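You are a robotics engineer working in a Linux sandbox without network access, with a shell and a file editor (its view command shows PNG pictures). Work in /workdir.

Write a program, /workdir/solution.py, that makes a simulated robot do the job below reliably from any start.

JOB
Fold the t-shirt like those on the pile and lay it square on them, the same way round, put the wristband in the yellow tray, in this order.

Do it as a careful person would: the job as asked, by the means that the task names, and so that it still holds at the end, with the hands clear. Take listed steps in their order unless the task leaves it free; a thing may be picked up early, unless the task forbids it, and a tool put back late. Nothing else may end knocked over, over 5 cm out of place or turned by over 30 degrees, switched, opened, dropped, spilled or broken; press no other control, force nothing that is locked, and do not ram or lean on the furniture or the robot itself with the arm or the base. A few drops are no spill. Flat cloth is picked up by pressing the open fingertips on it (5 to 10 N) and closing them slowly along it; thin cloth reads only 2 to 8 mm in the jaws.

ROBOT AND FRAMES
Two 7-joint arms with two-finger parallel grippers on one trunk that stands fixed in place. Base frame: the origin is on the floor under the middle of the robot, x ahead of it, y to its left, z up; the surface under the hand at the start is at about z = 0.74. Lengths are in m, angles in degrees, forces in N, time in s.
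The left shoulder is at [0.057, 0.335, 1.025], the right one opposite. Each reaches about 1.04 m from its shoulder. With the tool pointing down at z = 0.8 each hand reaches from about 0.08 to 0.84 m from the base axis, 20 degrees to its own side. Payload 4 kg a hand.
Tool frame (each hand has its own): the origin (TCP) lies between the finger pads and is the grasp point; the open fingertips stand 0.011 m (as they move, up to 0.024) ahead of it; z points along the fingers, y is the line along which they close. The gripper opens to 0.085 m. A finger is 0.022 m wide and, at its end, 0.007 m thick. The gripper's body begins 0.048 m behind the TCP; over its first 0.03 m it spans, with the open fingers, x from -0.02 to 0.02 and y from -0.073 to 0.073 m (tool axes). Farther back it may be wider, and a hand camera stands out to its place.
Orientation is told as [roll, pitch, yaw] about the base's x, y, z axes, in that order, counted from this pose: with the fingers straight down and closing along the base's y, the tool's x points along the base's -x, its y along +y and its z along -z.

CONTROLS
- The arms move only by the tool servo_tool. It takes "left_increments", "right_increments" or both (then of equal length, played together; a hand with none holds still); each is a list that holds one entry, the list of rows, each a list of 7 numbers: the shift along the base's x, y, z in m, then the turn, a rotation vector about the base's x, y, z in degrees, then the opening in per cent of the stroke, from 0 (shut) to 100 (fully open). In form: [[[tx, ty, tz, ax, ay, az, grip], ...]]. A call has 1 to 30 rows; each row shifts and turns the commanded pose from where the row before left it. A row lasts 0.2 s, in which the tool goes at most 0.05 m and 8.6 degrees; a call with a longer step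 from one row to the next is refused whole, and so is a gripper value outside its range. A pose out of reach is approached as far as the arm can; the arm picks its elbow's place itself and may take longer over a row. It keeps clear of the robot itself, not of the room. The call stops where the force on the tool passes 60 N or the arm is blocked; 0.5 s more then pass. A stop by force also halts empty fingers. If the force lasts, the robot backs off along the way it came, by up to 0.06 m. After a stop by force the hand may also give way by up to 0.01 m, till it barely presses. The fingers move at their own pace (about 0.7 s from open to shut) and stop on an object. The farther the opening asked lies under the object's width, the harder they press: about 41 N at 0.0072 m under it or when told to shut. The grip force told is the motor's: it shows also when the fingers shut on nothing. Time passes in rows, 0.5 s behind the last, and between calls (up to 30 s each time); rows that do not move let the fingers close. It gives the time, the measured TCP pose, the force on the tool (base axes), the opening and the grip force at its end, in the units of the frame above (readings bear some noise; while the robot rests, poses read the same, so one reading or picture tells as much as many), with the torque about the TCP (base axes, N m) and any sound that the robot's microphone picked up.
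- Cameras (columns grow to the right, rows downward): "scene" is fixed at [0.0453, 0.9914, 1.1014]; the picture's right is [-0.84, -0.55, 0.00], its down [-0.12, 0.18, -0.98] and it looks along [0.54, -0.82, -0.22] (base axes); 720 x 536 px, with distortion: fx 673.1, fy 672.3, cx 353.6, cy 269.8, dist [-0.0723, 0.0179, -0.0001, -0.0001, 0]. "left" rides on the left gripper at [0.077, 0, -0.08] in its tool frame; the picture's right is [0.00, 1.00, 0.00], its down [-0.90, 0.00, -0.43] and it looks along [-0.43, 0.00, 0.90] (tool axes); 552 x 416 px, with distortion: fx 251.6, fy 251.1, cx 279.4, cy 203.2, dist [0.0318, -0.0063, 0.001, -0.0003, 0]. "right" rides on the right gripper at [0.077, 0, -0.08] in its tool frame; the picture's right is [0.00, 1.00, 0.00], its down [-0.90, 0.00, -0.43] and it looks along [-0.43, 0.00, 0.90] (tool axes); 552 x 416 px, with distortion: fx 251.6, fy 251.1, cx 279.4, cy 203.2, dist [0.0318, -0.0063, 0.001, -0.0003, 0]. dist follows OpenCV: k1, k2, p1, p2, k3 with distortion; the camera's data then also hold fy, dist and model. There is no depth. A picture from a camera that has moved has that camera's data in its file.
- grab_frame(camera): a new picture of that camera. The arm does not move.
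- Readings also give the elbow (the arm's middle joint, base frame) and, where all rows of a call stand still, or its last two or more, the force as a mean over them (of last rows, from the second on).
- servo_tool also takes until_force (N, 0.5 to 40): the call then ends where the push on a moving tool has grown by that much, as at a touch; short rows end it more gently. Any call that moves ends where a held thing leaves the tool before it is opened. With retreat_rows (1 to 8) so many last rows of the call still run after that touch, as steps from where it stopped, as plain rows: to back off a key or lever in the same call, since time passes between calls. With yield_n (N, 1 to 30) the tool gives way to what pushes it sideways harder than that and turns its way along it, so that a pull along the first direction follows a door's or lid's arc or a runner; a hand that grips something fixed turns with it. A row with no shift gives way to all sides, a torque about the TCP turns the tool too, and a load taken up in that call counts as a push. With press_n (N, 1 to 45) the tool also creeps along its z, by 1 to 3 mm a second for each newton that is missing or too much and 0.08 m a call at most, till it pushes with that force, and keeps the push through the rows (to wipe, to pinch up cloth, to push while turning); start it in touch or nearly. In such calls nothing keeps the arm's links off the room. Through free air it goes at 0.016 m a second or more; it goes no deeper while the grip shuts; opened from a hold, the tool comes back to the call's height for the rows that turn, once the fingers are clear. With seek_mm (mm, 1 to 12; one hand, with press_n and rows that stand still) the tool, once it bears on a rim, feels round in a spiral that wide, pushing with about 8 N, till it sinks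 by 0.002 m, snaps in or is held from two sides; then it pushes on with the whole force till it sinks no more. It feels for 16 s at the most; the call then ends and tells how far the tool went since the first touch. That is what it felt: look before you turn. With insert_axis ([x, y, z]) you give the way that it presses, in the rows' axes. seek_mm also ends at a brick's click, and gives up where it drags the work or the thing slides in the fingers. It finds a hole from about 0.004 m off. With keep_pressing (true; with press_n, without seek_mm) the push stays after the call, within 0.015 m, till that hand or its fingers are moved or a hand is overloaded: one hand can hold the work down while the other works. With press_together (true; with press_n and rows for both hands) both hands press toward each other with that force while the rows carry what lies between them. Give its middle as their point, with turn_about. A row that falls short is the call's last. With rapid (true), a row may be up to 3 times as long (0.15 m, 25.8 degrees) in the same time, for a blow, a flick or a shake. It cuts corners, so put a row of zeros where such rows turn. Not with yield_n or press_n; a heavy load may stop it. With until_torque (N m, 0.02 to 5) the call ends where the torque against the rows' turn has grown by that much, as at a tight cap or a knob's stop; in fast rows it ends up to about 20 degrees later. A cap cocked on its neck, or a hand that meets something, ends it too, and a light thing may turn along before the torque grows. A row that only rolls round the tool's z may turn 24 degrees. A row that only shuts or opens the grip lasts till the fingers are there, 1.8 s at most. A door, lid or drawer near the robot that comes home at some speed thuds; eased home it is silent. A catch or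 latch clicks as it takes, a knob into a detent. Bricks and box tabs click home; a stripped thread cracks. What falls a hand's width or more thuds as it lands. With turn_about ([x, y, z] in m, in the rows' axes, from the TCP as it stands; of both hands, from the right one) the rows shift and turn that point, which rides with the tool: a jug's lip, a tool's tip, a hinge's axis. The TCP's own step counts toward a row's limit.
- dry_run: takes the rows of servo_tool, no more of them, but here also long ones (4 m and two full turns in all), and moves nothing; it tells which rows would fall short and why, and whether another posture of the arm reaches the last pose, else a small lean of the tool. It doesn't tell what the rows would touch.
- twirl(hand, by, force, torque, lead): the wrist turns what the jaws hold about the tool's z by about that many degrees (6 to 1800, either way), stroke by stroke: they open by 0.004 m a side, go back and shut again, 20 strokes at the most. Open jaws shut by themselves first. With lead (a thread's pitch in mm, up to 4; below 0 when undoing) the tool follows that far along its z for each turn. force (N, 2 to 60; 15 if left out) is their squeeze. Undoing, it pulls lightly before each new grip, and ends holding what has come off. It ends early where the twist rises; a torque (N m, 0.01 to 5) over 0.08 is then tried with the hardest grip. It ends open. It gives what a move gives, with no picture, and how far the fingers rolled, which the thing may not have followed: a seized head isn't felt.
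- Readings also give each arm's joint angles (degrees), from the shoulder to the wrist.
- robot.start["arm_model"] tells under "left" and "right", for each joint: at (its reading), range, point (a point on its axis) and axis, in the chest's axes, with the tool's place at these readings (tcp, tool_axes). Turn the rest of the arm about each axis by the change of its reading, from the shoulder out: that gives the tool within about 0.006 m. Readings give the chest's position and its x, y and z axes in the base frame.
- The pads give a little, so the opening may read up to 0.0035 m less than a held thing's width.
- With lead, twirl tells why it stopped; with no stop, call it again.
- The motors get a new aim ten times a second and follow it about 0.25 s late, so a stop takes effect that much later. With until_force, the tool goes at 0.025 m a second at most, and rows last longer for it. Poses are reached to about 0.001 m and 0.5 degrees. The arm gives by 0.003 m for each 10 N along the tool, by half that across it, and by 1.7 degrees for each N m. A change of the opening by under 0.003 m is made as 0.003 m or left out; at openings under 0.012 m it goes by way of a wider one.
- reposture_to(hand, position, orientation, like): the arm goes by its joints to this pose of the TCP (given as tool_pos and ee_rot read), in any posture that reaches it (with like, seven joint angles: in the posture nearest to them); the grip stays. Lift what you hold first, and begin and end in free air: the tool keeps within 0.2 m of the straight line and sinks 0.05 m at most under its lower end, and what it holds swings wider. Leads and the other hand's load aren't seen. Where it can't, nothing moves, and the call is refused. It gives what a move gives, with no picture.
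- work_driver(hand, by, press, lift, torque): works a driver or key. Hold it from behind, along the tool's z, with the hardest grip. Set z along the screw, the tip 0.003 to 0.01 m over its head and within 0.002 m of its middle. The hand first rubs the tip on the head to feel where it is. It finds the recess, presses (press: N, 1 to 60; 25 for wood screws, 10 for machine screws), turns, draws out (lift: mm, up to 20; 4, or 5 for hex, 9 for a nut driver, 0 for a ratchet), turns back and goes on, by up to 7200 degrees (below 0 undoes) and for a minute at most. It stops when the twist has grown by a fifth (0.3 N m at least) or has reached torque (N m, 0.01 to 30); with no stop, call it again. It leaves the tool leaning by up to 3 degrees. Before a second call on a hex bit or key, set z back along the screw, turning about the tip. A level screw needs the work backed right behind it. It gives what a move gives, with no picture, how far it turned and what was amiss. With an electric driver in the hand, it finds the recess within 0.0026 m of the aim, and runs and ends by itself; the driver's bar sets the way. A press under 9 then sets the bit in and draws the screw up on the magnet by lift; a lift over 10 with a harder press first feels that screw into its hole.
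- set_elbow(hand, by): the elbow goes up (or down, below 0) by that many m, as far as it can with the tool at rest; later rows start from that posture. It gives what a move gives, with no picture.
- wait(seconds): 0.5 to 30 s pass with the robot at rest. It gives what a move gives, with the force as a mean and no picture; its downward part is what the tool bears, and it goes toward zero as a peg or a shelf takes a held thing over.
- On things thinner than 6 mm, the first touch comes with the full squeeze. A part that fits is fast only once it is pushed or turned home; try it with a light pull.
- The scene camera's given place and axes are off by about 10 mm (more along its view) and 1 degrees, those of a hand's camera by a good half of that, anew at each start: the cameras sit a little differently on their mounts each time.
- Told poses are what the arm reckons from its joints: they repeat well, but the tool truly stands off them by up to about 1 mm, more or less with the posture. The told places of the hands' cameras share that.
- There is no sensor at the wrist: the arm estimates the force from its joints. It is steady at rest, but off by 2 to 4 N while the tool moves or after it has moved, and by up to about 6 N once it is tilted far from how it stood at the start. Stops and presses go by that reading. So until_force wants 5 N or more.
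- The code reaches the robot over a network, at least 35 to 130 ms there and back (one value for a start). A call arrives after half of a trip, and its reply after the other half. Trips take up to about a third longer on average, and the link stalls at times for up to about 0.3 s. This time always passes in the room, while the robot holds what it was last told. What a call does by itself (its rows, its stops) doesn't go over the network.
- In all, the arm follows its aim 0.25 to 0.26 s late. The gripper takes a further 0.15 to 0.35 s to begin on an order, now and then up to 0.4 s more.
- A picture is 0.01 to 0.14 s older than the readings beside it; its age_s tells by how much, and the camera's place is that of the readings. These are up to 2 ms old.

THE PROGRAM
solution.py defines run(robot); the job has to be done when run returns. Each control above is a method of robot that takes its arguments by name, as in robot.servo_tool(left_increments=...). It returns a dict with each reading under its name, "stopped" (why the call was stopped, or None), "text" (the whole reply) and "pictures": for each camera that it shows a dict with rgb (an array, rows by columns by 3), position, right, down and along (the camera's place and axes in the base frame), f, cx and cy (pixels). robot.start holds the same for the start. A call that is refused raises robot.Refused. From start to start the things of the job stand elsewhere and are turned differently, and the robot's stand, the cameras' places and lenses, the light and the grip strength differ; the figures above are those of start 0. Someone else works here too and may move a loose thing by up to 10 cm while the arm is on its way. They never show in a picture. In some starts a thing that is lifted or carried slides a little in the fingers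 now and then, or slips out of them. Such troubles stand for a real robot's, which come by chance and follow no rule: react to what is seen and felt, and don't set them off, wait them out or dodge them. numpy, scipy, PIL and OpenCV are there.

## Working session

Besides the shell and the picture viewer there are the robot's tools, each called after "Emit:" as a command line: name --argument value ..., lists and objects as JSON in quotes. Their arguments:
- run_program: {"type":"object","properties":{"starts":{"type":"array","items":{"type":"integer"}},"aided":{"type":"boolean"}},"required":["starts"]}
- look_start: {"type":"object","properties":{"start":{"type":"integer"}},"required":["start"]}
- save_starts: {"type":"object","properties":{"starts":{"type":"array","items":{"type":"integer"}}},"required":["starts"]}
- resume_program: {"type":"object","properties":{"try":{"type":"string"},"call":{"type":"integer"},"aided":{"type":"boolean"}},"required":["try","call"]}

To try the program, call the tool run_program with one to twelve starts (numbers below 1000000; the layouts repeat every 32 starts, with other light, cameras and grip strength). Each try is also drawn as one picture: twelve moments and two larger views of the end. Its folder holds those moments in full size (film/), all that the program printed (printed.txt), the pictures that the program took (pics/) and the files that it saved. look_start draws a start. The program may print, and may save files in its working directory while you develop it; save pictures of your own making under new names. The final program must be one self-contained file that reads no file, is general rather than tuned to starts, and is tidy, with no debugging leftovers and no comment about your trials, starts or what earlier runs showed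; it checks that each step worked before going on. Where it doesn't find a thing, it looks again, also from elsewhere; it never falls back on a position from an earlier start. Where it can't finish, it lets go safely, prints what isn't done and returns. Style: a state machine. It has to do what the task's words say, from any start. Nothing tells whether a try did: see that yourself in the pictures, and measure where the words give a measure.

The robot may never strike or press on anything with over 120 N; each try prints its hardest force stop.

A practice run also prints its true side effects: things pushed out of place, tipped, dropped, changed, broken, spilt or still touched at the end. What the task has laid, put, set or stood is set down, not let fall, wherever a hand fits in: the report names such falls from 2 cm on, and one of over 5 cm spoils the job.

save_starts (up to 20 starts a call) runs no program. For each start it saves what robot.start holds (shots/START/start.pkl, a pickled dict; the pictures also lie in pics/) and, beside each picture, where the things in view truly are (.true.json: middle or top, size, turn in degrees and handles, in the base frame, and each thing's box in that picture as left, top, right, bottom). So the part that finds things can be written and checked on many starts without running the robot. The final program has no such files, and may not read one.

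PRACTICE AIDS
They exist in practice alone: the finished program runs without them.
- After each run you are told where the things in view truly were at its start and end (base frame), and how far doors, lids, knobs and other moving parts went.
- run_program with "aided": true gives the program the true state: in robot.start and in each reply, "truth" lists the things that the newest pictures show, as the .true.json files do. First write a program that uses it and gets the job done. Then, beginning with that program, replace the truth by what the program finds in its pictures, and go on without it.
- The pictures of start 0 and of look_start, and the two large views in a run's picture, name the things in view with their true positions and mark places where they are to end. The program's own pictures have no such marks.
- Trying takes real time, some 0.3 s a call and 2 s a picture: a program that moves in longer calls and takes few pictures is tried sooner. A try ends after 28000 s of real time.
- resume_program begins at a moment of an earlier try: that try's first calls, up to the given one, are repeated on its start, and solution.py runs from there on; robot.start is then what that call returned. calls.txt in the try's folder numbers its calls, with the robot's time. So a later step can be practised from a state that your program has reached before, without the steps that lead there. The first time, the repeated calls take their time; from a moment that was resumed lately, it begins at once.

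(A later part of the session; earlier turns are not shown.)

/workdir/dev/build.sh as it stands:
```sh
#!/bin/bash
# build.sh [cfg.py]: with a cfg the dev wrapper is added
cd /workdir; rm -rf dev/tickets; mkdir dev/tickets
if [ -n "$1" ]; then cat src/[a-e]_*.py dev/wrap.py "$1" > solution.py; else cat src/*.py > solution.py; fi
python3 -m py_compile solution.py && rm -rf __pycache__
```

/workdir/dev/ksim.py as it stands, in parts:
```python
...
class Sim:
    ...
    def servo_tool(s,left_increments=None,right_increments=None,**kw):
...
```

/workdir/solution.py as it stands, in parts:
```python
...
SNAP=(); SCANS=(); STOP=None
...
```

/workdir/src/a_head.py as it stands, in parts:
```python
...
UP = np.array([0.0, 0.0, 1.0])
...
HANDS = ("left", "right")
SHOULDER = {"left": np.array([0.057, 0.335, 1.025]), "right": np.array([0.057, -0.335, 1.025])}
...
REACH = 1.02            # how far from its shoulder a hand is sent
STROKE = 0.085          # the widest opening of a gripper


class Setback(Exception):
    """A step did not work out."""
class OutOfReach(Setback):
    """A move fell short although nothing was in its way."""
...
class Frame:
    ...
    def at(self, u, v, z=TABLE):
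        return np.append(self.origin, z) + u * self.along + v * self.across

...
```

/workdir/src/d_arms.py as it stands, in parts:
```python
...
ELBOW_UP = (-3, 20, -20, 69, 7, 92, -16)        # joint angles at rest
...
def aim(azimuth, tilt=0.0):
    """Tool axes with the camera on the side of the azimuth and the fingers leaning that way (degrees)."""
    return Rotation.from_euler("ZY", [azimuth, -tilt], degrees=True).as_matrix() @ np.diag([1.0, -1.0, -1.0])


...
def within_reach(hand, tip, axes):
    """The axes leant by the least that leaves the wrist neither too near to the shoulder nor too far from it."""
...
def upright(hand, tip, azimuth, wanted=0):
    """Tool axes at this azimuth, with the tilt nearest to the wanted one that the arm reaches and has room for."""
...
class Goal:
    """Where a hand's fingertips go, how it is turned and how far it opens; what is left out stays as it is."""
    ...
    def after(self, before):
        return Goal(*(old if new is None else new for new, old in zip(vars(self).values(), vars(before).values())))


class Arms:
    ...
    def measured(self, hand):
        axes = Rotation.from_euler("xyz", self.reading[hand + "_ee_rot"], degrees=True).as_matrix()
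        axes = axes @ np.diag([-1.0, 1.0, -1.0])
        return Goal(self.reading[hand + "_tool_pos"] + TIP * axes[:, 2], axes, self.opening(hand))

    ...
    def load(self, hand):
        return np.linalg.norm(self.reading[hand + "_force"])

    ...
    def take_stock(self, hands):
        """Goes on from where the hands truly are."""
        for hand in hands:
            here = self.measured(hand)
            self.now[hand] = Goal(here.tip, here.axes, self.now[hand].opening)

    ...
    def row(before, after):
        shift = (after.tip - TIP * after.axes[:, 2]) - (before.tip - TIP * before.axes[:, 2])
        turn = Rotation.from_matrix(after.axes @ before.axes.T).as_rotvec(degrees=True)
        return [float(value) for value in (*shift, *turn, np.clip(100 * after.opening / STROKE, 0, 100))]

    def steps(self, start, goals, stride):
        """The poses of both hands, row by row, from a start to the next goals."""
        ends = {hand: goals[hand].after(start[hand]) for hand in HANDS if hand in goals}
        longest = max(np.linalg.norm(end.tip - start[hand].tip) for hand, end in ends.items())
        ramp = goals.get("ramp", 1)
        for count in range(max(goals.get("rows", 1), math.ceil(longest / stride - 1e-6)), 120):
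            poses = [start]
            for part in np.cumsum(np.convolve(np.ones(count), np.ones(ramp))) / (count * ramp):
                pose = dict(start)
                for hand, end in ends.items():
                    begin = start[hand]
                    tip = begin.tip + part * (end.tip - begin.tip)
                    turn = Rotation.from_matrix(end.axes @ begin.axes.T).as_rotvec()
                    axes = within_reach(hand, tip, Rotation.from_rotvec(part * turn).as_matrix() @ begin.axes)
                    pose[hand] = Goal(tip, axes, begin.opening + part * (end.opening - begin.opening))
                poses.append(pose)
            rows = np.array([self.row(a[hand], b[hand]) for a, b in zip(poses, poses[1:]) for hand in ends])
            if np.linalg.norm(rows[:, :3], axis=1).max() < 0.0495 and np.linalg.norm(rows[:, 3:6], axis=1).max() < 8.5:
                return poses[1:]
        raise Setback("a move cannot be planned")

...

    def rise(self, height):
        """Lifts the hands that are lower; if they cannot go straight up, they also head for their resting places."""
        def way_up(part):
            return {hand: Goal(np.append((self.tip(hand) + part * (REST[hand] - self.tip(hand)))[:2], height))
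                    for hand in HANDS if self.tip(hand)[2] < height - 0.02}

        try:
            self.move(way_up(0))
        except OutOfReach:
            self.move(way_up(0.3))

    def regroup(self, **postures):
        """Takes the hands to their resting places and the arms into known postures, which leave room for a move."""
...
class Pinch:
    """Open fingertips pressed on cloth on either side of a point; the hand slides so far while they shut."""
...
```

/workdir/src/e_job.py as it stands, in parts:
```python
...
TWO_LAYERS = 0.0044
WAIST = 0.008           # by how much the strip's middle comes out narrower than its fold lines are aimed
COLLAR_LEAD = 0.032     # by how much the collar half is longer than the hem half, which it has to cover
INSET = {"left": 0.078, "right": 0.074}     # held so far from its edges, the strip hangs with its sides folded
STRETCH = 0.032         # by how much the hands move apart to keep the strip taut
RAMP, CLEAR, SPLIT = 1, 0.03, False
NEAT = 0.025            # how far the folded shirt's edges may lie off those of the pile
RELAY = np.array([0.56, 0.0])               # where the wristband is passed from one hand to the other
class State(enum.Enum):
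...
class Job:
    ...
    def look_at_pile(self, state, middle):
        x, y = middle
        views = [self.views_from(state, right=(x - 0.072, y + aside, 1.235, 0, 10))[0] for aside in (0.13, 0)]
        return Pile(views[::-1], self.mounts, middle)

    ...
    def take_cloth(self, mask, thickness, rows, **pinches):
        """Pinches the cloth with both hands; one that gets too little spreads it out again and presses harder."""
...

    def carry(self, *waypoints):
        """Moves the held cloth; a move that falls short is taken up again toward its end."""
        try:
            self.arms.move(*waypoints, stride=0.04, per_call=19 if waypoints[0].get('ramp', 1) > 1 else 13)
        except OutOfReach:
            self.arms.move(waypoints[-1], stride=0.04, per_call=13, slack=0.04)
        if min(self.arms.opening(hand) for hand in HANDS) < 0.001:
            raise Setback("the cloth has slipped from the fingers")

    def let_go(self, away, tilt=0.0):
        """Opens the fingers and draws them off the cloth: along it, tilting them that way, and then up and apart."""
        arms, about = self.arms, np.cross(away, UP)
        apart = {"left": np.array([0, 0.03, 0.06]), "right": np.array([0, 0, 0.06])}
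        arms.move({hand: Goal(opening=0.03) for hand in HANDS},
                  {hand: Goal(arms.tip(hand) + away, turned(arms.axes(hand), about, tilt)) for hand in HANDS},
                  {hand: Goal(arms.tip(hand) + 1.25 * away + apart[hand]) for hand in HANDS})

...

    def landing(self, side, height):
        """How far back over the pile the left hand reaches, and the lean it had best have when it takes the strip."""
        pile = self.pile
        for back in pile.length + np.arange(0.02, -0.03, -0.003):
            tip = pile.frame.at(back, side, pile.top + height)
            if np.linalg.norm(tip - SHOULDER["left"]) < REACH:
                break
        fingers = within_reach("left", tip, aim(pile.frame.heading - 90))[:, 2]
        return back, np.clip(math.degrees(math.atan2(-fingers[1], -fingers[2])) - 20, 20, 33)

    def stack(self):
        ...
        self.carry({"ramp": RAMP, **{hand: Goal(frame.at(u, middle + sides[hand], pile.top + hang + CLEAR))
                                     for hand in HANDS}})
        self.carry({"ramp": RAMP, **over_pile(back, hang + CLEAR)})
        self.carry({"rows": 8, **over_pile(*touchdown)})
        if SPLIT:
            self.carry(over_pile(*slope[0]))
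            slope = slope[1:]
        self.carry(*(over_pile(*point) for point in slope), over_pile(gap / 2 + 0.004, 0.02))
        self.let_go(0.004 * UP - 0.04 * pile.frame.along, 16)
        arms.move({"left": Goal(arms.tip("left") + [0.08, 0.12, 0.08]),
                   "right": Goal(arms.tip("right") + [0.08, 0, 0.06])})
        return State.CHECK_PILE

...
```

```bash
cd /workdir && cat > dev/texts.py <<'EOF'
import glob,pickle,re,collections
C=collections.Counter(); ex={}
for f in sorted(glob.glob('runs/02[1-9]*/log.pkl')+glob.glob('runs/03*/log.pkl')):
    try: L=pickle.load(open(f,'rb'))
    except Exception as e: continue
    for g,r in L:
        for l in r.get('text','').split('\n'):
            if re.match(r'^(left|right)_|^time_s|^chest|^picture',l): continue
            k=re.sub(r'[-0-9.]+','N',l)[:230]; C[k]+=1; ex[k]=(f,g,l[:300])
for k,c in C.most_common(60): print(c,ex[k])
EOF
time python3 dev/texts.py
```

```text
8358 ('runs/033_start886/log.pkl', 'scan_pile', "right joints allow a turn about the tool's z of: [170.0, -230.0]")
6776 ('runs/033_start886/log.pkl', 'scan_pile', "left joints allow a turn about the tool's z of: [230.0, -170.0]")
4264 ('runs/033_start886/log.pkl', 'scan_pile', 'taken')
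157 ('runs/033_start838/log.pkl', 'survey', 'stops so far: 1')
32 ('runs/031_start742/log.pkl', 'put_band', "stopped in row 7 (right hand): the force on the tool changed by as much as was asked; the commanded pose now lies on the row's line, as far along as the tool got")
22 ('runs/031_start734/log.pkl', 'turn_over', "stopped in row 22 (left hand): the force on the tool changed by as much as was asked; the commanded pose now lies on the row's line, as far along as the tool got")
15 ('runs/031_start734/log.pkl', 'turn_over', 'stopped in row 4 (right hand): the held thing left the tool; the commanded pose is now the measured one')
11 ('runs/028_start650/log.pkl', 'stack', "left hand out of reach, approached as far as the arm can: row 3 (row 3: the arm would meet the robot's body; short by 0.032 m and 0.0 degrees)")
8 ('runs/030_start696/log.pkl', 'relay_band', 'stopped in row 5 (left hand): the held thing left the tool; the commanded pose is now the measured one')
2 ('runs/028_start650/log.pkl', 'stack', "stopped in row 3 (left hand): the arm was blocked (arm near the robot's body); the commanded pose is now the measured one")
1 ('runs/021_start390/log.pkl', 'stack', 'stopped in row 1 (left hand): the arm was blocked; the commanded pose is now the measured one')
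1 ('runs/021_start390/log.pkl', 'stack', 'left hand out of reach, approached as far as the arm can: row 8 (row 8: joint 4 at its end (1 is at the shoulder); short by 0.005 m and 0.0 degrees)')
1 ('runs/033_start838/log.pkl', 'tuck_side', 'stopped in row 8 (right hand): the arm was blocked; the commanded pose is now the measured one')
real	0m1.976s
user	0m0.628s
sys	0m1.207s
```

```bash
cd /workdir && cat > dev/ptop.py <<'EOF'
import glob,pickle,numpy as np
R=[]
for d in sorted(glob.glob('runs/02[6-9]*')+glob.glob('runs/03*')):
    try: a=pickle.load(open(d+'/state_survey.pkl','rb')); b=pickle.load(open(d+'/state_stack.pkl','rb'))
    except Exception: continue
    p=a['pile'][2]; q=b['pile'][2]
    R.append((p['top'],p['width'],p['length'],q['top'],q['width'],q['length'],a['flat'][2]['width'],a['flat'][2]['cuff'],a['mounts']['right'][2]))
    if abs(p['top']-.776)>.006 or abs(q['top']-.776)>.006: print(d,np.round(R[-1],4))
R=np.array(R); np.set_printoptions(precision=4,suppress=True,linewidth=200); print(len(R)); print(R.mean(0)); print(R.std(0)); print(np.corrcoef(R.T).round(2))
for i in (1,2,6): print(i,np.polyfit(R[:,0],R[:,i],1), np.std(R[:,i]-np.polyval(np.polyfit(R[:,0],R[:,i],1),R[:,0])))
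EOF
python3 dev/ptop.py
```

```text
runs/026_start497 [0.7835 0.2738 0.3541 0.776  0.2774 0.3597 0.4991 0.3815 0.0039]
runs/028_start650 [0.7706 0.2781 0.3619 0.77   0.2785 0.3656 0.4987 0.3804 0.005 ]
runs/030_start683 [0.7711 0.2773 0.36   0.7697 0.2781 0.3602 0.4987 0.3797 0.0015]
runs/030_start703 [ 0.7689  0.2797  0.3633  0.7727  0.278   0.3605  0.4963  0.3794 -0.005 ]
runs/031_start742 [0.7821 0.2751 0.3546 0.7811 0.2753 0.3568 0.5016 0.3799 0.0117]
runs/033_start837 [ 0.7734  0.2795  0.3617  0.7666  0.2825  0.3662  0.5007  0.3813 -0.0135]
runs/033_start838 [ 0.7633  0.2799  0.3628  0.7633  0.2799  0.3628  0.494   0.3737 -0.0066]
72
[ 0.7757  0.2769  0.3588  0.7753  0.2771  0.3593  0.4981  0.379  -0.0022]
[0.0033 0.0013 0.0019 0.0032 0.0012 0.002  0.0031 0.0059 0.0081]
[[ 1.   -0.82 -0.73  0.7  -0.44 -0.3   0.23  0.16  0.08]
 [-0.82  1.    0.87 -0.42  0.5   0.28 -0.05  0.   -0.19]
 [-0.73  0.87  1.   -0.38  0.44  0.37 -0.13 -0.06 -0.19]
 [ 0.7  -0.42 -0.38  1.   -0.79 -0.68  0.18  0.13  0.01]
 [-0.44  0.5   0.44 -0.79  1.    0.78  0.01  0.05 -0.16]
 [-0.3   0.28  0.37 -0.68  0.78  1.   -0.02  0.02 -0.08]
 [ 0.23 -0.05 -0.13  0.18  0.01 -0.02  1.    0.95 -0.14]
 [ 0.16  0.   -0.06  0.13  0.05  0.02  0.95  1.   -0.15]
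 [ 0.08 -0.19 -0.19  0.01 -0.16 -0.08 -0.14 -0.15  1.  ]]
1 [-0.3146  0.5209] 0.0007282425176303338
2 [-0.417   0.6823] 0.0012729854092694125
6 [0.2194 0.3279] 0.003023160737963078
```

```bash
cd /workdir && cp -r src dev/old/src033 && python3 - <<'EOF'
import re
p='src/d_arms.py'; s=open(p).read()
old=s[s.index("    def steps(self, start, goals, stride):"):s.index("    def rise(self, height):")]
new='''    def steps(self, start, goals, stride, ramp):
        """The poses of both hands, row by row, up to the next goals; speed is gained and lost over `ramp` rows."""
        ends = {hand: goals[hand].after(start[hand]) for hand in HANDS if hand in goals}
        longest = max(np.linalg.norm(end.tip - start[hand].tip) for hand, end in ends.items())
        for count in range(max(goals.get("rows", 1), math.ceil(longest / stride - 1e-6)), 120):
            poses = [start]
            for part in np.cumsum(np.convolve(np.ones(count), np.ones(ramp))) / (count * ramp):
                pose = dict(start)
                for hand, end in ends.items():
                    begin = start[hand]
                    tip = begin.tip + part * (end.tip - begin.tip)
                    turn = Rotation.from_matrix(end.axes @ begin.axes.T).as_rotvec()
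                    axes = within_reach(hand, tip, Rotation.from_rotvec(part * turn).as_matrix() @ begin.axes)
                    pose[hand] = Goal(tip, axes, begin.opening + part * (end.opening - begin.opening))
                poses.append(pose)
            rows = np.array([self.row(a[hand], b[hand]) for a, b in zip(poses, poses[1:]) for hand in ends])
            if np.linalg.norm(rows[:, :3], axis=1).max() < 0.0495 and np.linalg.norm(rows[:, 3:6], axis=1).max() < 8.5:
                return poses[1:]
        raise Setback("a move cannot be planned")

    def move(self, *waypoints, stride=0.045, ramp=1, per_call=30, slack=0.012, **options):
        """Goes through waypoints, each a dict of a goal for each hand that moves and perhaps a least row count."""
        hands = [hand for hand in HANDS if any(hand in goals for goals in waypoints)]
        if not hands:
            return
        poses = [self.now]
        for goals in waypoints:
            poses += self.steps(poses[-1], goals, stride, ramp)
        calls = math.ceil((len(poses) - 1) / per_call)
        for batch in np.array_split(np.arange(1, len(poses)), calls):
            rows = {hand + "_increments": [[self.row(poses[i - 1][hand], poses[i][hand]) for i in batch]]
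                    for hand in hands}
            reply = self.robot.servo_tool(**rows, **options)
            self.reading.update(reply)
            self.now = dict(poses[batch[-1]])
            astray = max(np.linalg.norm(self.measured(hand).tip - self.tip(hand)) for hand in hands)
            fell_short = astray > (0.012 if "out of reach" in reply["text"] else GIVE)
            if reply["stopped"] or fell_short:
                self.take_stock(hands)
            if reply["stopped"]:
                lagging = "blocked" in reply["stopped"] and max(self.load(hand) for hand in hands) < 12
                raise (OutOfReach if lagging else Setback)("a move was stopped: " + reply["stopped"])
            if fell_short and astray > slack:
                raise OutOfReach("a move fell short")

    def feel(self, hand, tip, force, stride=0.005):
        """Goes slowly toward a point, but only until the hand touches something; tells whether it has."""
        try:
            self.move({hand: Goal(tip)}, stride=stride, until_force=force)
        except Setback:
            return True
        return False

'''
s=s.replace(old,new); open(p,'w').write(s)

p='src/a_head.py'; s=open(p).read()
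s=s.replace("STROKE = 0.085          # the widest opening of a gripper\n","STROKE = 0.085          # the widest opening of a gripper\nGIVE = 0.03             # how far an arm that bears a load may stay off its aim\n"); open(p,'w').write(s)

p='src/e_job.py'; s=open(p).read()
s=s.replace("RAMP, CLEAR, SPLIT = 1, 0.03, False\n","CLEARANCE = 0.045       # how high the hanging strip's end is carried over the pile\n")
s=s.replace("WAIST = 0.008 ","WAIST = 0.003 ")
old=s[s.index("    def carry(self, *waypoints):"):s.index("        except OutOfReach:\n            self.arms.move(waypoints[-1]")]
new='''    def carry(self, *waypoints, ramp=1, per_call=13):
        """Moves the held cloth; a move that falls short is taken up again toward its end."""
        try:
            self.arms.move(*waypoints, stride=0.04, ramp=ramp, per_call=per_call)
'''
s=s.replace(old,new)
old=s[s.index("    def landing(self, side, height):"):s.index("        self.let_go(0.004 * UP")]
new='''    def touch_pile(self):
        """The height of the pile from a light touch, which is surer than that from the pictures."""
        arms, spot = self.arms, np.append(self.pile.middle, self.pile.top)
        arms.move({"right": Goal(spot + 0.035 * UP, upright("right", spot, 0))})
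        if not arms.feel("right", spot - 0.02 * UP, 5, stride=0.003):
            raise Setback("the pile is not under the hand")
        return arms.tip("right")[2]

    def landing(self, side, height):
        """How far back over the pile the left hand reaches, and the lean it had best have when it takes the strip."""
        pile = self.pile
        for back in pile.length + np.arange(0.02, -0.03, -0.003):
            tip = pile.frame.at(back, side, height)
            if np.linalg.norm(tip - SHOULDER["left"]) < REACH:
                break
        fingers = within_reach("left", tip, aim(pile.frame.heading - 90))[:, 2]
        return back, np.clip(math.degrees(math.atan2(-fingers[1], -fingers[2])) - 20, 20, 33)

    def stack(self):
        """Lifts the strip across its middle, by both layers of each side, and lays it on the pile, ends first."""
        arms, frame, gap = self.arms, self.shirt.frame, 0.065
        self.pile = pile = self.look_at_pile(State.STACK, self.pile.middle)
        top = self.touch_pile()
        u = (self.flat.length - COLLAR_LEAD) / 2
        hang = self.flat.length - u - gap / 2
        left, right = self.shirt.left @ [1, u], self.shirt.right @ [1, u]
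        middle = (left + right) / 2
        holds = {"left": left - INSET["left"], "right": right + INSET["right"]}
        sides = {hand: holds[hand] - middle + way * STRETCH / 2 for hand, way in zip(HANDS, (1, -1))}
        back, lean = self.landing(sides["left"], top + hang + CLEARANCE)
        leans = {"left": lean, "right": 0}
        axes = {hand: aim(frame.heading - 90, leans[hand]) for hand in HANDS}
        arms.regroup(left=ELBOW_UP, right=ELBOW_UP)
        self.take_cloth(self.shirt.mask, TWO_LAYERS, 7,
                        **{hand: Pinch(frame.at(u, holds[hand]), axes[hand], gap, 0.0007) for hand in HANDS})

        def over_pile(along, height):
            """Goals with the held ridge so far along the pile and so high over it, however the hands must lean."""
            goals = {}
            for hand in HANDS:
                tip = pile.frame.at(along, sides[hand], top + height)
                leant = within_reach(hand, tip, aim(pile.frame.heading - 90, leans[hand]))
                goals[hand] = Goal(tip + 0.016 * (leant[:, 2] - axes[hand][:, 2]), leant)
            return goals

        self.lifted = True
        aloft = {hand: Goal(frame.at(u, middle + sides[hand], top + hang + CLEARANCE)) for hand in HANDS}
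        for goals in (aloft, over_pile(back, hang + CLEARANCE)):
            self.carry(goals, ramp=5, per_call=20)
        slope = [over_pile(*point) for point in np.linspace((back - 0.005, hang + 0.003), (gap / 2 + 0.035, 0.038), 4)]
        self.carry({"rows": 8, **slope[0]})
        self.carry(slope[1])
        self.carry(*slope[2:], over_pile(gap / 2 + 0.004, 0.019))
'''
s=s.replace(old,new); open(p,'w').write(s)
EOF
cat > dev/cfg.py <<'EOF'
SCANS=('scan_pile',); SNAP=(); STOP='find_band'
EOF
dev/build.sh && awk 'length>120' solution.py; sed -i 's/g\[.Pile.\]=pile; job.lies_as_seen=lambda \*a:True/g["Pile"]=pile; job.lies_as_seen=lambda *a:True; fl=job.arms.feel; job.arms.feel=lambda h,t,f,stride=.005:fl(h,t+[0,0,.02*(stride<.004)],f,stride) or True/' dev/ksim.py && time python3 dev/ksim.py 6 30 21 3 2 25 12 9 10; python3 dev/ksim.py -stac 6 25
```

```text
 6 t185 turn 0.01 w-u lim 14r6 j6 34 P0.25 | tuck 0.09 w-u lim 8l4 j6 -11 P0.27 | stac 0.03 c-w lim 3r6 j6 12 P0.22
30 t186 turn 0.02 w-u lim 9l4 j6 23 P0.25 | tuck 0.13 w-u lim 7l4 j6 -2 P0.23 | stac 0.03 c-w lim 2r6 j6 12 P0.20
21 t186 turn 0.02 w-u lim 10l4 j6 23 P0.25 | tuck 0.13 w-u lim 7l4 j6 -2 P0.23 | stac 0.03 c-w lim 2r6 j6 16 P0.21
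 3 t184 turn 0.04 f-u lim 15r6 j6 34 P0.25 | tuck 0.09 w-u lim 8l4 j6 -11 P0.27 | stac 0.03 c-w lim 3r6 j6 22 P0.25
 2 t186 turn 0.04 w-u lim 7l4 j6 25 P0.20 | tuck 0.14 w-u lim 7l4 j6 0 P0.20 | stac 0.03 c-w lim 6r6 j6 21 P0.19
25 t180 turn 0.08 f-u lim 7l4 j6 24 P0.21 | tuck 0.14 w-u lim 7l4 j6 0 P0.20 | stac 0.00 c-w lim 4r6 j6 24 P0.25
12 t180 turn 0.08 f-u lim 10l4 j6 23 P0.26 | tuck 0.14 w-u lim 8l4 j6 -1 P0.24 | stac -0.00 c-w lim 1r6 j6 27 P0.28
 9 t180 turn 0.07 f-u lim 10l4 j6 23 P0.26 | tuck 0.13 w-u lim 7l4 j6 -3 P0.24 | stac -0.00 c-w lim 2r6 j6 25 P0.27
10 t182 turn 0.08 f-u lim 7l4 j6 25 P0.20 | tuck 0.14 w-u lim 7l4 j6 0 P0.20 | stac 0.00 c-w lim 2r6 j6 25 P0.24
stac  8 [0.67 0.02 1.19] [ 27  42 -21  25  28  93 -33] sw20 | [ 0.4  -0.44  1.26] [-34   3 -14  65  -3 103  19] sw1 | 0.218 wrist wrist
stac  3 [0.67 0.02 1.19] [ 27  42 -21  25  28  93 -33] sw20 | [ 0.4  -0.57  1.26] [-44  12  -6  54  -5 106  36] sw2 | 0.448 wrist cam
stac 10 [0.67 0.02 1.19] [ 27  42 -21  25  28  93 -33] sw20 | [ 0.48 -0.57  0.84] [-34  37  -6  96   5  47  26] sw4 | 0.49 fore upper
stac 12 [0.67 0.02 1.19] [ 27  42 -21  25  28  93 -33] sw20 | [ 0.48 -0.57  0.8 ] [-33  40  -5  98   5  42  25] sw4 | 0.491 fore upper
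stac  3 [0.67 0.02 1.19] [ 27  42 -21  25  28  93 -33] sw20 | [ 0.48 -0.57  0.92] [-34  30  -6  90   4  60  27] sw4 | 0.485 fore upper
stac  9 [0.5  0.25 1.12] [ -7  21 -27  69   9  92 -18] sw13 | [ 0.5  -0.25  1.12] [  1  19 -15  69   5  92 -14] sw7 | 0.41 fore fore
stac  1 [0.5  0.25 1.12] [ -7  21 -27  69   9  92 -18] sw13 | [ 0.5  -0.25  1.12] [  1  19 -15  69   5  92 -14] sw7 | 0.41 fore fore
stac 12 [ 0.61 -0.05  0.86] [ -2  62 -53  69  20  48  56] sw46 | [ 0.61 -0.18  0.86] [  18   44    6   75   -5   61 -103] sw-3 | 0.031 cam wrist
stac  2 [ 0.61 -0.05  0.78] [ -1  69 -50  72  23  40  57] sw46 | [ 0.61 -0.18  0.78] [  18   51    5   79   -5   51 -102] sw-3 | 0.031 cam wrist
stac 10 [ 0.61 -0.05  0.76] [ -1  71 -50  72  23  39  58] sw46 | [ 0.61 -0.18  0.76] [  18   52    5   79   -5   49 -102] sw-3 | 0.027 cam wrist
stac  1 [ 0.61 -0.05  0.79] [ -1  68 -51  71  22  41  57] sw46 | [ 0.61 -0.18  0.79] [  18   50    5   78   -5   52 -102] sw-3 | 0.031 cam wrist
stac 14 [ 0.61 -0.04  1.18] [ 10  49 -56  24  16  95  52] sw51 | [ 0.61 -0.2   1.18] [  15   39    7   25   -5  113 -103] sw-3 | 0.032 cam wrist
stac 16 [ 0.64 -0.47  1.17] [ 45  65 -35  26  28  13  19] sw34 | [ 0.65 -0.63  1.18] [-26  41   8  23  -7  97 -58] sw-4 | 0.067 cam wrist
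stac  8 [ 0.63 -0.47  1.13] [ 45  66 -37  26  28  17  22] sw36 | [ 0.64 -0.63  1.14] [-26  45   8  23  -7 100 -58] sw-4 | 0.103 fing wrist
stac  4 [ 0.54 -0.48  1.04] [ 48  67 -39  26  25  37  24] sw38 | [ 0.55 -0.64  1.04] [-29  39   8  51  -5  90 -52] sw-4 | 0.107 cam wrist
stac  9 [ 0.33 -0.49  0.82] [ 61  75 -34  32  27  46  12] sw34 | [ 0.34 -0.65  0.82] [-45  33   7 109  -6  39 -32] sw-3 | 0.063 cam wrist
stac  5 [ 0.28 -0.46  0.88] [ 54  69 -43  39  18  50  12] sw41 | [ 0.29 -0.65  0.89] [-34  31  16 101   5  60 -41] sw-8 | 0.063 cam wrist
stac  4 [ 0.36 -0.34  0.96] [ 36  57 -49  56  15  52  18] sw42 | [ 0.37 -0.65  0.95] [-29  33  15  83   3  76 -45] sw-8 | 0.124 cam wrist
 6 t185 turn 0.01 w-u lim 14r6 j6 34 P0.25 | tuck 0.09 w-u lim 8l4 j6 -11 P0.27 | stac 0.03 c-w lim 3r6 j6 12 P0.22
stac  7 [0.57 0.11 1.19] [ 14  23 -28  56  23  87 -36] sw15 | [ 0.3  -0.24  1.26] [ -6 -11 -22  77  -2 104 -16] sw-12 | 0.2 fore wrist
stac  3 [0.57 0.11 1.19] [ 14  23 -28  56  23  87 -36] sw15 | [ 0.3  -0.37  1.26] [-11 -13   0  79  -2 105  10] sw0 | 0.335 wrist cam
stac 10 [0.57 0.11 1.19] [ 14  23 -28  56  23  87 -36] sw15 | [ 0.38 -0.37  0.84] [ -9  22  -2 127   2  31   5] sw1 | 0.418 fore fore
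stac 12 [0.57 0.11 1.19] [ 14  23 -28  56  23  87 -36] sw15 | [ 0.38 -0.37  0.8 ] [ -8  27  -2 129   2  24   5] sw1 | 0.425 wrist fore
stac  3 [0.57 0.11 1.19] [ 14  23 -28  56  23  87 -36] sw15 | [ 0.38 -0.37  0.92] [ -9  11  -3 119   1  50   6] sw0 | 0.412 wrist fore
stac  6 [0.5  0.25 1.12] [ -8  21 -28  69  10  93 -18] sw13 | [ 0.5  -0.25  1.12] [  5  19  -8  70   2  92 -12] sw3 | 0.401 wrist fore
stac  1 [0.5  0.25 1.12] [ -8  21 -28  69  10  93 -18] sw13 | [ 0.5  -0.25  1.12] [  5  19  -8  70   2  92 -12] sw3 | 0.41 fore fore
stac 11 [0.51 0.03 0.87] [ -5  47 -49  92  23  44  46] sw35 | [ 0.51 -0.09  0.86] [  34   37    9   89   -7   54 -113] sw-4 | 0.002 cam wrist
stac  2 [0.51 0.03 0.78] [ -2  54 -43  96  28  33  45] sw34 | [ 0.51 -0.09  0.78] [  33   45    8   93   -8   43 -112] sw-4 | 0.002 cam wrist
stac 10 [0.51 0.03 0.76] [ -2  56 -41  96  29  31  44] sw33 | [ 0.51 -0.09  0.76] [  33   47    8   93   -9   40 -112] sw-4 | 0.0 cam wrist
stac  1 [0.51 0.03 0.79] [ -3  53 -44  95  27  35  45] sw34 | [ 0.51 -0.09  0.79] [  33   44    8   93   -8   44 -112] sw-4 | 0.002 cam wrist
stac 14 [0.51 0.05 1.18] [ -3  34 -57  51  14  94  48] sw39 | [ 0.51 -0.11  1.18] [  31   29   11   43   -6  109 -114] sw-6 | 0.003 cam wrist
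stac 13 [ 0.57 -0.28  1.18] [ 36  50 -46  25  28  70  31] sw42 | [ 0.57 -0.44  1.18] [ -7  34  15  34  -9 113 -73] sw-9 | 0.035 cam wrist
stac  8 [ 0.56 -0.28  1.14] [ 36  53 -46  25  28  72  32] sw42 | [ 0.57 -0.44  1.14] [ -5  30  15  48  -8 102 -72] sw-8 | 0.065 cam wrist
stac  4 [ 0.47 -0.29  1.04] [ 43  57 -44  25  28  85  27] sw42 | [ 0.47 -0.44  1.04] [ -4  16  15  88  -4  76 -70] sw-4 | 0.035 cam wrist
stac  9 [ 0.23 -0.29  0.82] [ 53  51 -34  84  36  35 -10] sw26 | [ 0.24 -0.44  0.82] [-20  21  16 138  -9  33 -45] sw-5 | 0.034 cam wrist
stac  5 [ 0.19 -0.26  0.89] [ 40  50 -50  85  24  43  -1] sw38 | [ 0.19 -0.45  0.89] [-10  18  23 130   3  58 -58] sw-7 | 0.046 cam wrist
stac  4 [ 0.27 -0.14  0.97] [ 16  41 -62  92  17  53  11] sw39 | [ 0.27 -0.45  0.95] [ -6  18  22 112   0  75 -62] sw-7 | 0.106 cam wrist
25 t180 turn 0.08 f-u lim 7l4 j6 24 P0.21 | tuck 0.14 w-u lim 7l4 j6 0 P0.20 | stac 0.00 c-w lim 4r6 j6 24 P0.25
real	0m12.015s
user	0m12.113s
sys	0m0.056s
```

```bash
cd /workdir && python3 - <<'EOF'
p='src/d_arms.py'; s=open(p).read()
old=s[s.index("    def feel(self"):s.index("    def rise(self, height):")]
new='''    def feel(self, hand, tip, force, stride=0.005):
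        """Goes slowly toward a point, but only until the hand touches something."""
        with contextlib.suppress(Setback):
            self.move({hand: Goal(tip)}, stride=stride, until_force=force)

'''
s=s.replace(old,new); open(p,'w').write(s)
p='src/e_job.py'; s=open(p).read()
s=s.replace('''        if not arms.feel("right", spot - 0.02 * UP, 5, stride=0.003):
            raise Setback("the pile is not under the hand")
''','''        arms.feel("right", spot - 0.025 * UP, 5, stride=0.003)
        if abs(arms.tip("right")[2] - spot[2]) > 0.024:
            raise Setback("the pile is not felt where it is seen")
''')
open(p,'w').write(s)
EOF
cat > dev/cfg.py <<'EOF'
SCANS=('scan_pile',); SNAP=(); STOP=None
EOF
sed -i 's/t+\[0,0,.02\*(stride<.004)\]/t+[0,0,.025*(stride<.004)]/' dev/ksim.py; dev/build.sh; python3 dev/ksim.py 6 25; dev/build.sh dev/cfg.py
```

```text
 6 t185 turn 0.01 w-u lim 14r6 j6 34 P0.25 | tuck 0.09 w-u lim 8l4 j6 -11 P0.27 | stac 0.03 c-w lim 3r6 j6 12 P0.22
25 t180 turn 0.08 f-u lim 7l4 j6 24 P0.21 | tuck 0.14 w-u lim 7l4 j6 0 P0.20 | stac 0.00 c-w lim 4r6 j6 24 P0.25
```

Emit:
run_program --starts '[838,812,813,815,816,818,821,825,828,830,832,834]'

```text
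start 838: the program ran to its end; ended at 295 s after 169 calls; force stops 0; side effects: none; picture: runs/034_start838/film.png
truly, at the start (base frame, m): blue antistatic t-shirt middle [0.65, -0.03, 0.742], its own corners (two of the hem, then the upper outer ends) [[0.283, -0.279, 0.742], [0.283, 0.219, 0.741], [0.833, 0.332, 0.742], [0.832, -0.392, 0.741]], the middle of its top edge [0.963, -0.03, 0.742], 100% lying open; wristband middle [0.684, 0.442, 0.75], turned 74.0 degrees; yellow tray top [0.745, -0.51, 0.744], turned -90.0 degrees
truly, at the end (base frame, m): blue antistatic t-shirt middle [0.468, -0.573, 0.792], its own corners (two of the hem, then the upper outer ends) [[0.605, -0.51, 0.79], [0.612, -0.671, 0.786], [0.553, -0.605, 0.784], [0.567, -0.564, 0.794]], the middle of its top edge [0.645, -0.562, 0.781], 29% lying open; wristband middle [0.742, -0.51, 0.754], turned -22.0 degrees; yellow tray top [0.745, -0.51, 0.744], turned -90.0 degrees
Setback in TAKE_BAND: the wristband is not in the fingers
The job is done.

start 812: the program ran to its end; ended at 240 s after 148 calls; force stops 1, the hardest at 60 N; side effects: none; picture: runs/034_start812/film.png
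truly, at the start (base frame, m): blue antistatic t-shirt middle [0.6, 0.17, 0.742], its own corners (two of the hem, then the upper outer ends) [[0.233, -0.079, 0.742], [0.233, 0.419, 0.741], [0.783, 0.532, 0.742], [0.782, -0.192, 0.741]], the middle of its top edge [0.913, 0.17, 0.742], 100% lying open; wristband middle [0.617, 0.714, 0.75], turned 97.0 degrees; yellow tray top [0.695, -0.31, 0.744], turned -90.0 degrees; folded blue t-shirt middle [0.426, -0.344, 0.769], turned -89.0 degrees; folded blue t-shirt middle [0.444, -0.351, 0.749], turned -92.0 degrees; yellow tray middle [0.695, -0.31, 0.752], turned -90.0 degrees
truly, at the end (base frame, m): blue antistatic t-shirt middle [0.391, -0.123, 0.767], its own corners (two of the hem, then the upper outer ends) [[0.536, -0.153, 0.747], [0.408, -0.34, 0.783], [0.426, -0.224, 0.787], [0.464, -0.19, 0.775]], the middle of its top edge [0.538, -0.209, 0.782], 24% lying open; wristband middle [0.617, 0.714, 0.75], turned 97.0 degrees; yellow tray top [0.695, -0.31, 0.744], turned -90.0 degrees; folded blue t-shirt middle [0.426, -0.344, 0.769], turned -89.0 degrees; folded blue t-shirt middle [0.444, -0.351, 0.749], turned -92.0 degrees; yellow tray middle [0.695, -0.31, 0.752], turned -90.0 degrees
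Setback in STACK: a move was stopped: stopped in row 4 (right hand): the arm was blocked; the commanded pose is now the measured one
Setback in INSPECT: a move was stopped: stopped in row 5 (right hand): the force on the tool passed its limit at 60 N (the readings are from after the stop); the commanded pose is now the measured one
Setback in SURVEY: the shirt and the pile are not both in view
Setback in SURVEY: the shirt and the pile are not both in view
Setback in SURVEY: the shirt and the pile are not both in view
Setback in SURVEY: the shirt and the pile are not both in view
Not done: the shirt is not folded and laid on the pile; the wristband is not in the yellow tray.

start 813: the program ran to its end; ended at 253 s after 148 calls; force stops 0; side effects: none; picture: runs/034_start813/film.png
truly, at the start (base frame, m): blue antistatic t-shirt middle [0.675, 0.065, 0.742], its own corners (two of the hem, then the upper outer ends) [[0.297, -0.167, 0.742], [0.32, 0.33, 0.742], [0.873, 0.418, 0.742], [0.841, -0.304, 0.741]], the middle of its top edge [0.984, 0.052, 0.742], 100% lying open; wristband middle [0.66, 0.443, 0.75], turned -77.0 degrees; yellow tray top [0.745, -0.46, 0.744], turned -90.0 degrees; folded blue t-shirt middle [0.476, -0.484, 0.769], turned -87.0 degrees; folded blue t-shirt middle [0.493, -0.488, 0.749], turned -90.0 degrees; yellow tray middle [0.745, -0.46, 0.752], turned -90.0 degrees
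truly, at the end (base frame, m): blue antistatic t-shirt middle [0.464, -0.486, 0.792], its own corners (two of the hem, then the upper outer ends) [[0.593, -0.417, 0.791], [0.635, -0.568, 0.795], [0.552, -0.53, 0.784], [0.555, -0.471, 0.795]], the middle of its top edge [0.636, -0.476, 0.781], 29% lying open; wristband middle [0.745, -0.457, 0.754], turned -141.0 degrees; yellow tray top [0.745, -0.46, 0.744], turned -90.0 degrees; folded blue t-shirt middle [0.476, -0.484, 0.769], turned -87.0 degrees; folded blue t-shirt middle [0.493, -0.488, 0.749], turned -90.0 degrees
The job is done.

start 815: the program ran to its end; ended at 238 s after 149 calls; force stops 0; side effects: none; picture: runs/034_start815/film.png
truly, at the start (base frame, m): blue antistatic t-shirt middle [0.608, 0.154, 0.742], its own corners (two of the hem, then the upper outer ends) [[0.232, -0.081, 0.742], [0.25, 0.416, 0.742], [0.804, 0.51, 0.741], [0.777, -0.214, 0.741]], the middle of its top edge [0.921, 0.143, 0.742], 100% lying open; wristband middle [0.648, 0.542, 0.75], turned -146.0 degrees; yellow tray top [0.695, -0.36, 0.744], turned -90.0 degrees; folded blue t-shirt middle [0.427, -0.416, 0.769], turned -89.0 degrees; folded blue t-shirt middle [0.445, -0.423, 0.749], turned -91.0 degrees
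truly, at the end (base frame, m): blue antistatic t-shirt middle [0.422, -0.416, 0.791], its own corners (two of the hem, then the upper outer ends) [[0.561, -0.33, 0.792], [0.575, -0.553, 0.779], [0.51, -0.456, 0.784], [0.518, -0.389, 0.796]], the middle of its top edge [0.603, -0.409, 0.781], 31% lying open; wristband middle [0.698, -0.359, 0.754], turned 131.0 degrees; yellow tray top [0.695, -0.36, 0.744], turned -90.0 degrees; folded blue t-shirt middle [0.427, -0.416, 0.769], turned -89.0 degrees; folded blue t-shirt middle [0.445, -0.423, 0.749], turned -91.0 degrees; yellow tray middle [0.695, -0.36, 0.752], turned -90.0 degrees
The job is done.

start 816: the program ran to its end; ended at 262 s after 149 calls; force stops 0; side effects: none; picture: runs/034_start816/film.png
truly, at the start (base frame, m): blue antistatic t-shirt middle [0.55, 0.02, 0.742], its own corners (two of the hem, then the upper outer ends) [[0.183, -0.229, 0.742], [0.183, 0.269, 0.741], [0.733, 0.382, 0.742], [0.732, -0.342, 0.741]], the middle of its top edge [0.863, 0.02, 0.742], 100% lying open; wristband middle [0.423, 0.474, 0.75], turned 7.0 degrees; yellow tray top [0.645, -0.46, 0.744], turned -90.0 degrees; folded blue t-shirt middle [0.375, -0.502, 0.769], turned -89.0 degrees
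truly, at the end (base frame, m): blue antistatic t-shirt middle [0.366, -0.504, 0.791], its own corners (two of the hem, then the upper outer ends) [[0.508, -0.415, 0.785], [0.529, -0.592, 0.781], [0.436, -0.518, 0.794], [0.466, -0.489, 0.793]], the middle of its top edge [0.543, -0.521, 0.781], 30% lying open; wristband middle [0.644, -0.462, 0.754], turned -67.0 degrees; yellow tray top [0.645, -0.46, 0.744], turned -90.0 degrees
The job is done.

start 818: the program ran to its end; ended at 243 s after 149 calls; force stops 0; side effects: none; picture: runs/034_start818/film.png
truly, at the start (base frame, m): blue antistatic t-shirt middle [0.55, 0.07, 0.742], its own corners (two of the hem, then the upper outer ends) [[0.183, -0.179, 0.742], [0.183, 0.319, 0.741], [0.733, 0.432, 0.742], [0.732, -0.292, 0.741]], the middle of its top edge [0.863, 0.07, 0.742], 100% lying open; wristband middle [0.525, 0.483, 0.75], turned -176.0 degrees; yellow tray top [0.645, -0.41, 0.744], turned -90.0 degrees
truly, at the end (base frame, m): blue antistatic t-shirt middle [0.369, -0.467, 0.791], its own corners (two of the hem, then the upper outer ends) [[0.527, -0.389, 0.784], [0.546, -0.57, 0.783], [0.449, -0.492, 0.784], [0.461, -0.486, 0.791]], the middle of its top edge [0.54, -0.463, 0.781], 28% lying open; wristband middle [0.649, -0.41, 0.754], turned 101.0 degrees; yellow tray top [0.645, -0.41, 0.744], turned -90.0 degrees; folded blue t-shirt middle [0.377, -0.466, 0.769], turned -89.0 degrees; yellow tray middle [0.645, -0.41, 0.752], turned -90.0 degrees
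The job is done.

start 821: the program ran to its end; ended at 276 s after 170 calls; force stops 0; side effects: none; picture: runs/034_start821/film.png
truly, at the start (base frame, m): blue antistatic t-shirt middle [0.6, -0.03, 0.742], its own corners (two of the hem, then the upper outer ends) [[0.233, -0.279, 0.742], [0.233, 0.219, 0.741], [0.783, 0.332, 0.742], [0.782, -0.392, 0.741]], the middle of its top edge [0.913, -0.03, 0.742], 100% lying open; wristband middle [0.619, 0.416, 0.75], turned 150.0 degrees; yellow tray top [0.695, -0.51, 0.744], turned -90.0 degrees; folded blue t-shirt middle [0.427, -0.566, 0.769], turned -89.0 degrees
truly, at the end (base frame, m): blue antistatic t-shirt middle [0.415, -0.57, 0.792], its own corners (two of the hem, then the upper outer ends) [[0.554, -0.509, 0.785], [0.587, -0.632, 0.782], [0.501, -0.606, 0.785], [0.516, -0.573, 0.799]], the middle of its top edge [0.59, -0.577, 0.781], 28% lying open; wristband middle [0.699, -0.508, 0.754], turned 60.0 degrees; yellow tray top [0.695, -0.51, 0.744], turned -90.0 degrees
Setback in TAKE_BAND: the wristband is not in the fingers
The job is done.

start 825: the program ran to its end; ended at 246 s after 150 calls; force stops 0; side effects: none; picture: runs/034_start825/film.png
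truly, at the start (base frame, m): blue antistatic t-shirt middle [0.539, 0.206, 0.742], its own corners (two of the hem, then the upper outer ends) [[0.181, -0.055, 0.742], [0.168, 0.441, 0.731], [0.705, 0.571, 0.752], [0.733, -0.148, 0.741]], the middle of its top edge [0.852, 0.218, 0.742], 100% lying open; wristband middle [0.711, 0.605, 0.75], turned -44.0 degrees; yellow tray top [0.645, -0.31, 0.744], turned -90.0 degrees; folded blue t-shirt middle [0.377, -0.366, 0.769], turned -89.0 degrees; folded blue t-shirt middle [0.395, -0.373, 0.749], turned -91.0 degrees; yellow tray middle [0.645, -0.31, 0.752], turned -90.0 degrees
truly, at the end (base frame, m): blue antistatic t-shirt middle [0.366, -0.368, 0.791], its own corners (two of the hem, then the upper outer ends) [[0.51, -0.291, 0.787], [0.525, -0.443, 0.793], [0.446, -0.401, 0.784], [0.465, -0.383, 0.799]], the middle of its top edge [0.539, -0.378, 0.781], 30% lying open; wristband middle [0.645, -0.31, 0.754], turned -120.0 degrees; yellow tray top [0.645, -0.31, 0.744], turned -90.0 degrees; folded blue t-shirt middle [0.377, -0.366, 0.769], turned -89.0 degrees; yellow tray middle [0.645, -0.31, 0.752], turned -90.0 degrees; folded blue t-shirt middle [0.395, -0.373, 0.749], turned -91.0 degrees
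The job is done.

start 828: the program ran to its end; ended at 248 s after 149 calls; force stops 0; side effects: none; picture: runs/034_start828/film.png
truly, at the start (base frame, m): blue antistatic t-shirt middle [0.581, 0.066, 0.742], its own corners (two of the hem, then the upper outer ends) [[0.209, -0.175, 0.742], [0.22, 0.322, 0.742], [0.772, 0.423, 0.742], [0.756, -0.299, 0.741]], the middle of its top edge [0.887, 0.06, 0.742], 100% lying open; wristband middle [0.682, 0.465, 0.75], turned 105.0 degrees; yellow tray top [0.645, -0.46, 0.744], turned -90.0 degrees; yellow tray middle [0.645, -0.46, 0.752], turned -90.0 degrees; folded blue t-shirt middle [0.377, -0.516, 0.769], turned -89.0 degrees; folded blue t-shirt middle [0.395, -0.523, 0.749], turned -91.0 degrees
truly, at the end (base frame, m): blue antistatic t-shirt middle [0.366, -0.52, 0.792], its own corners (two of the hem, then the upper outer ends) [[0.492, -0.451, 0.79], [0.544, -0.599, 0.783], [0.452, -0.545, 0.786], [0.459, -0.536, 0.799]], the middle of its top edge [0.537, -0.528, 0.781], 28% lying open; wristband middle [0.65, -0.462, 0.754], turned 35.0 degrees; yellow tray top [0.645, -0.46, 0.744], turned -90.0 degrees
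The job is done.

start 830: the program ran to its end; ended at 256 s after 149 calls; force stops 0; side effects: none; picture: runs/034_start830/film.png
truly, at the start (base frame, m): blue antistatic t-shirt middle [0.6, -0.03, 0.742], its own corners (two of the hem, then the upper outer ends) [[0.233, -0.279, 0.742], [0.233, 0.219, 0.741], [0.783, 0.332, 0.742], [0.782, -0.392, 0.741]], the middle of its top edge [0.913, -0.03, 0.742], 100% lying open; wristband middle [0.627, 0.408, 0.75], turned 15.0 degrees; yellow tray top [0.695, -0.51, 0.744], turned -90.0 degrees; yellow tray middle [0.695, -0.51, 0.752], turned -90.0 degrees; folded blue t-shirt middle [0.423, -0.58, 0.769], turned -89.0 degrees; folded blue t-shirt middle [0.441, -0.586, 0.749], turned -91.0 degrees
truly, at the end (base frame, m): blue antistatic t-shirt middle [0.405, -0.587, 0.792], its own corners (two of the hem, then the upper outer ends) [[0.557, -0.523, 0.786], [0.583, -0.672, 0.781], [0.502, -0.639, 0.784], [0.495, -0.592, 0.797]], the middle of its top edge [0.578, -0.585, 0.781], 28% lying open; wristband middle [0.697, -0.512, 0.754], turned -56.0 degrees; yellow tray top [0.695, -0.51, 0.744], turned -90.0 degrees
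The job is done.

start 832: the program ran to its end; ended at 248 s after 149 calls; force stops 0; side effects: none; picture: runs/034_start832/film.png
truly, at the start (base frame, m): blue antistatic t-shirt middle [0.6, 0.02, 0.742], its own corners (two of the hem, then the upper outer ends) [[0.233, -0.229, 0.742], [0.233, 0.269, 0.741], [0.783, 0.382, 0.742], [0.782, -0.342, 0.741]], the middle of its top edge [0.913, 0.02, 0.742], 100% lying open; wristband middle [0.669, 0.464, 0.75], turned -173.0 degrees; yellow tray top [0.695, -0.46, 0.744], turned -90.0 degrees; folded blue t-shirt middle [0.427, -0.516, 0.769], turned -89.0 degrees; yellow tray middle [0.695, -0.46, 0.752], turned -90.0 degrees; folded blue t-shirt middle [0.445, -0.523, 0.749], turned -91.0 degrees
truly, at the end (base frame, m): blue antistatic t-shirt middle [0.423, -0.516, 0.791], its own corners (two of the hem, then the upper outer ends) [[0.568, -0.448, 0.786], [0.595, -0.625, 0.78], [0.502, -0.542, 0.784], [0.53, -0.501, 0.794]], the middle of its top edge [0.598, -0.525, 0.781], 29% lying open; wristband middle [0.7, -0.458, 0.754], turned 120.0 degrees; yellow tray top [0.695, -0.46, 0.744], turned -90.0 degrees
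The job is done.

start 834: the program ran to its end; ended at 248 s after 150 calls; force stops 0; side effects: none; picture: runs/034_start834/film.png
truly, at the start (base frame, m): blue antistatic t-shirt middle [0.586, 0.022, 0.742], its own corners (two of the hem, then the upper outer ends) [[0.226, -0.237, 0.742], [0.212, 0.261, 0.742], [0.759, 0.389, 0.742], [0.779, -0.333, 0.741]], the middle of its top edge [0.891, 0.032, 0.742], 100% lying open; wristband middle [0.463, 0.432, 0.75], turned 4.0 degrees; yellow tray top [0.645, -0.51, 0.744], turned -90.0 degrees; yellow tray middle [0.645, -0.51, 0.752], turned -90.0 degrees
truly, at the end (base frame, m): blue antistatic t-shirt middle [0.357, -0.577, 0.792], its own corners (two of the hem, then the upper outer ends) [[0.494, -0.518, 0.79], [0.52, -0.645, 0.781], [0.446, -0.614, 0.784], [0.456, -0.583, 0.803]], the middle of its top edge [0.532, -0.588, 0.781], 28% lying open; wristband middle [0.645, -0.511, 0.754], turned -59.0 degrees; yellow tray top [0.645, -0.51, 0.744], turned -90.0 degrees
The job is done.
```

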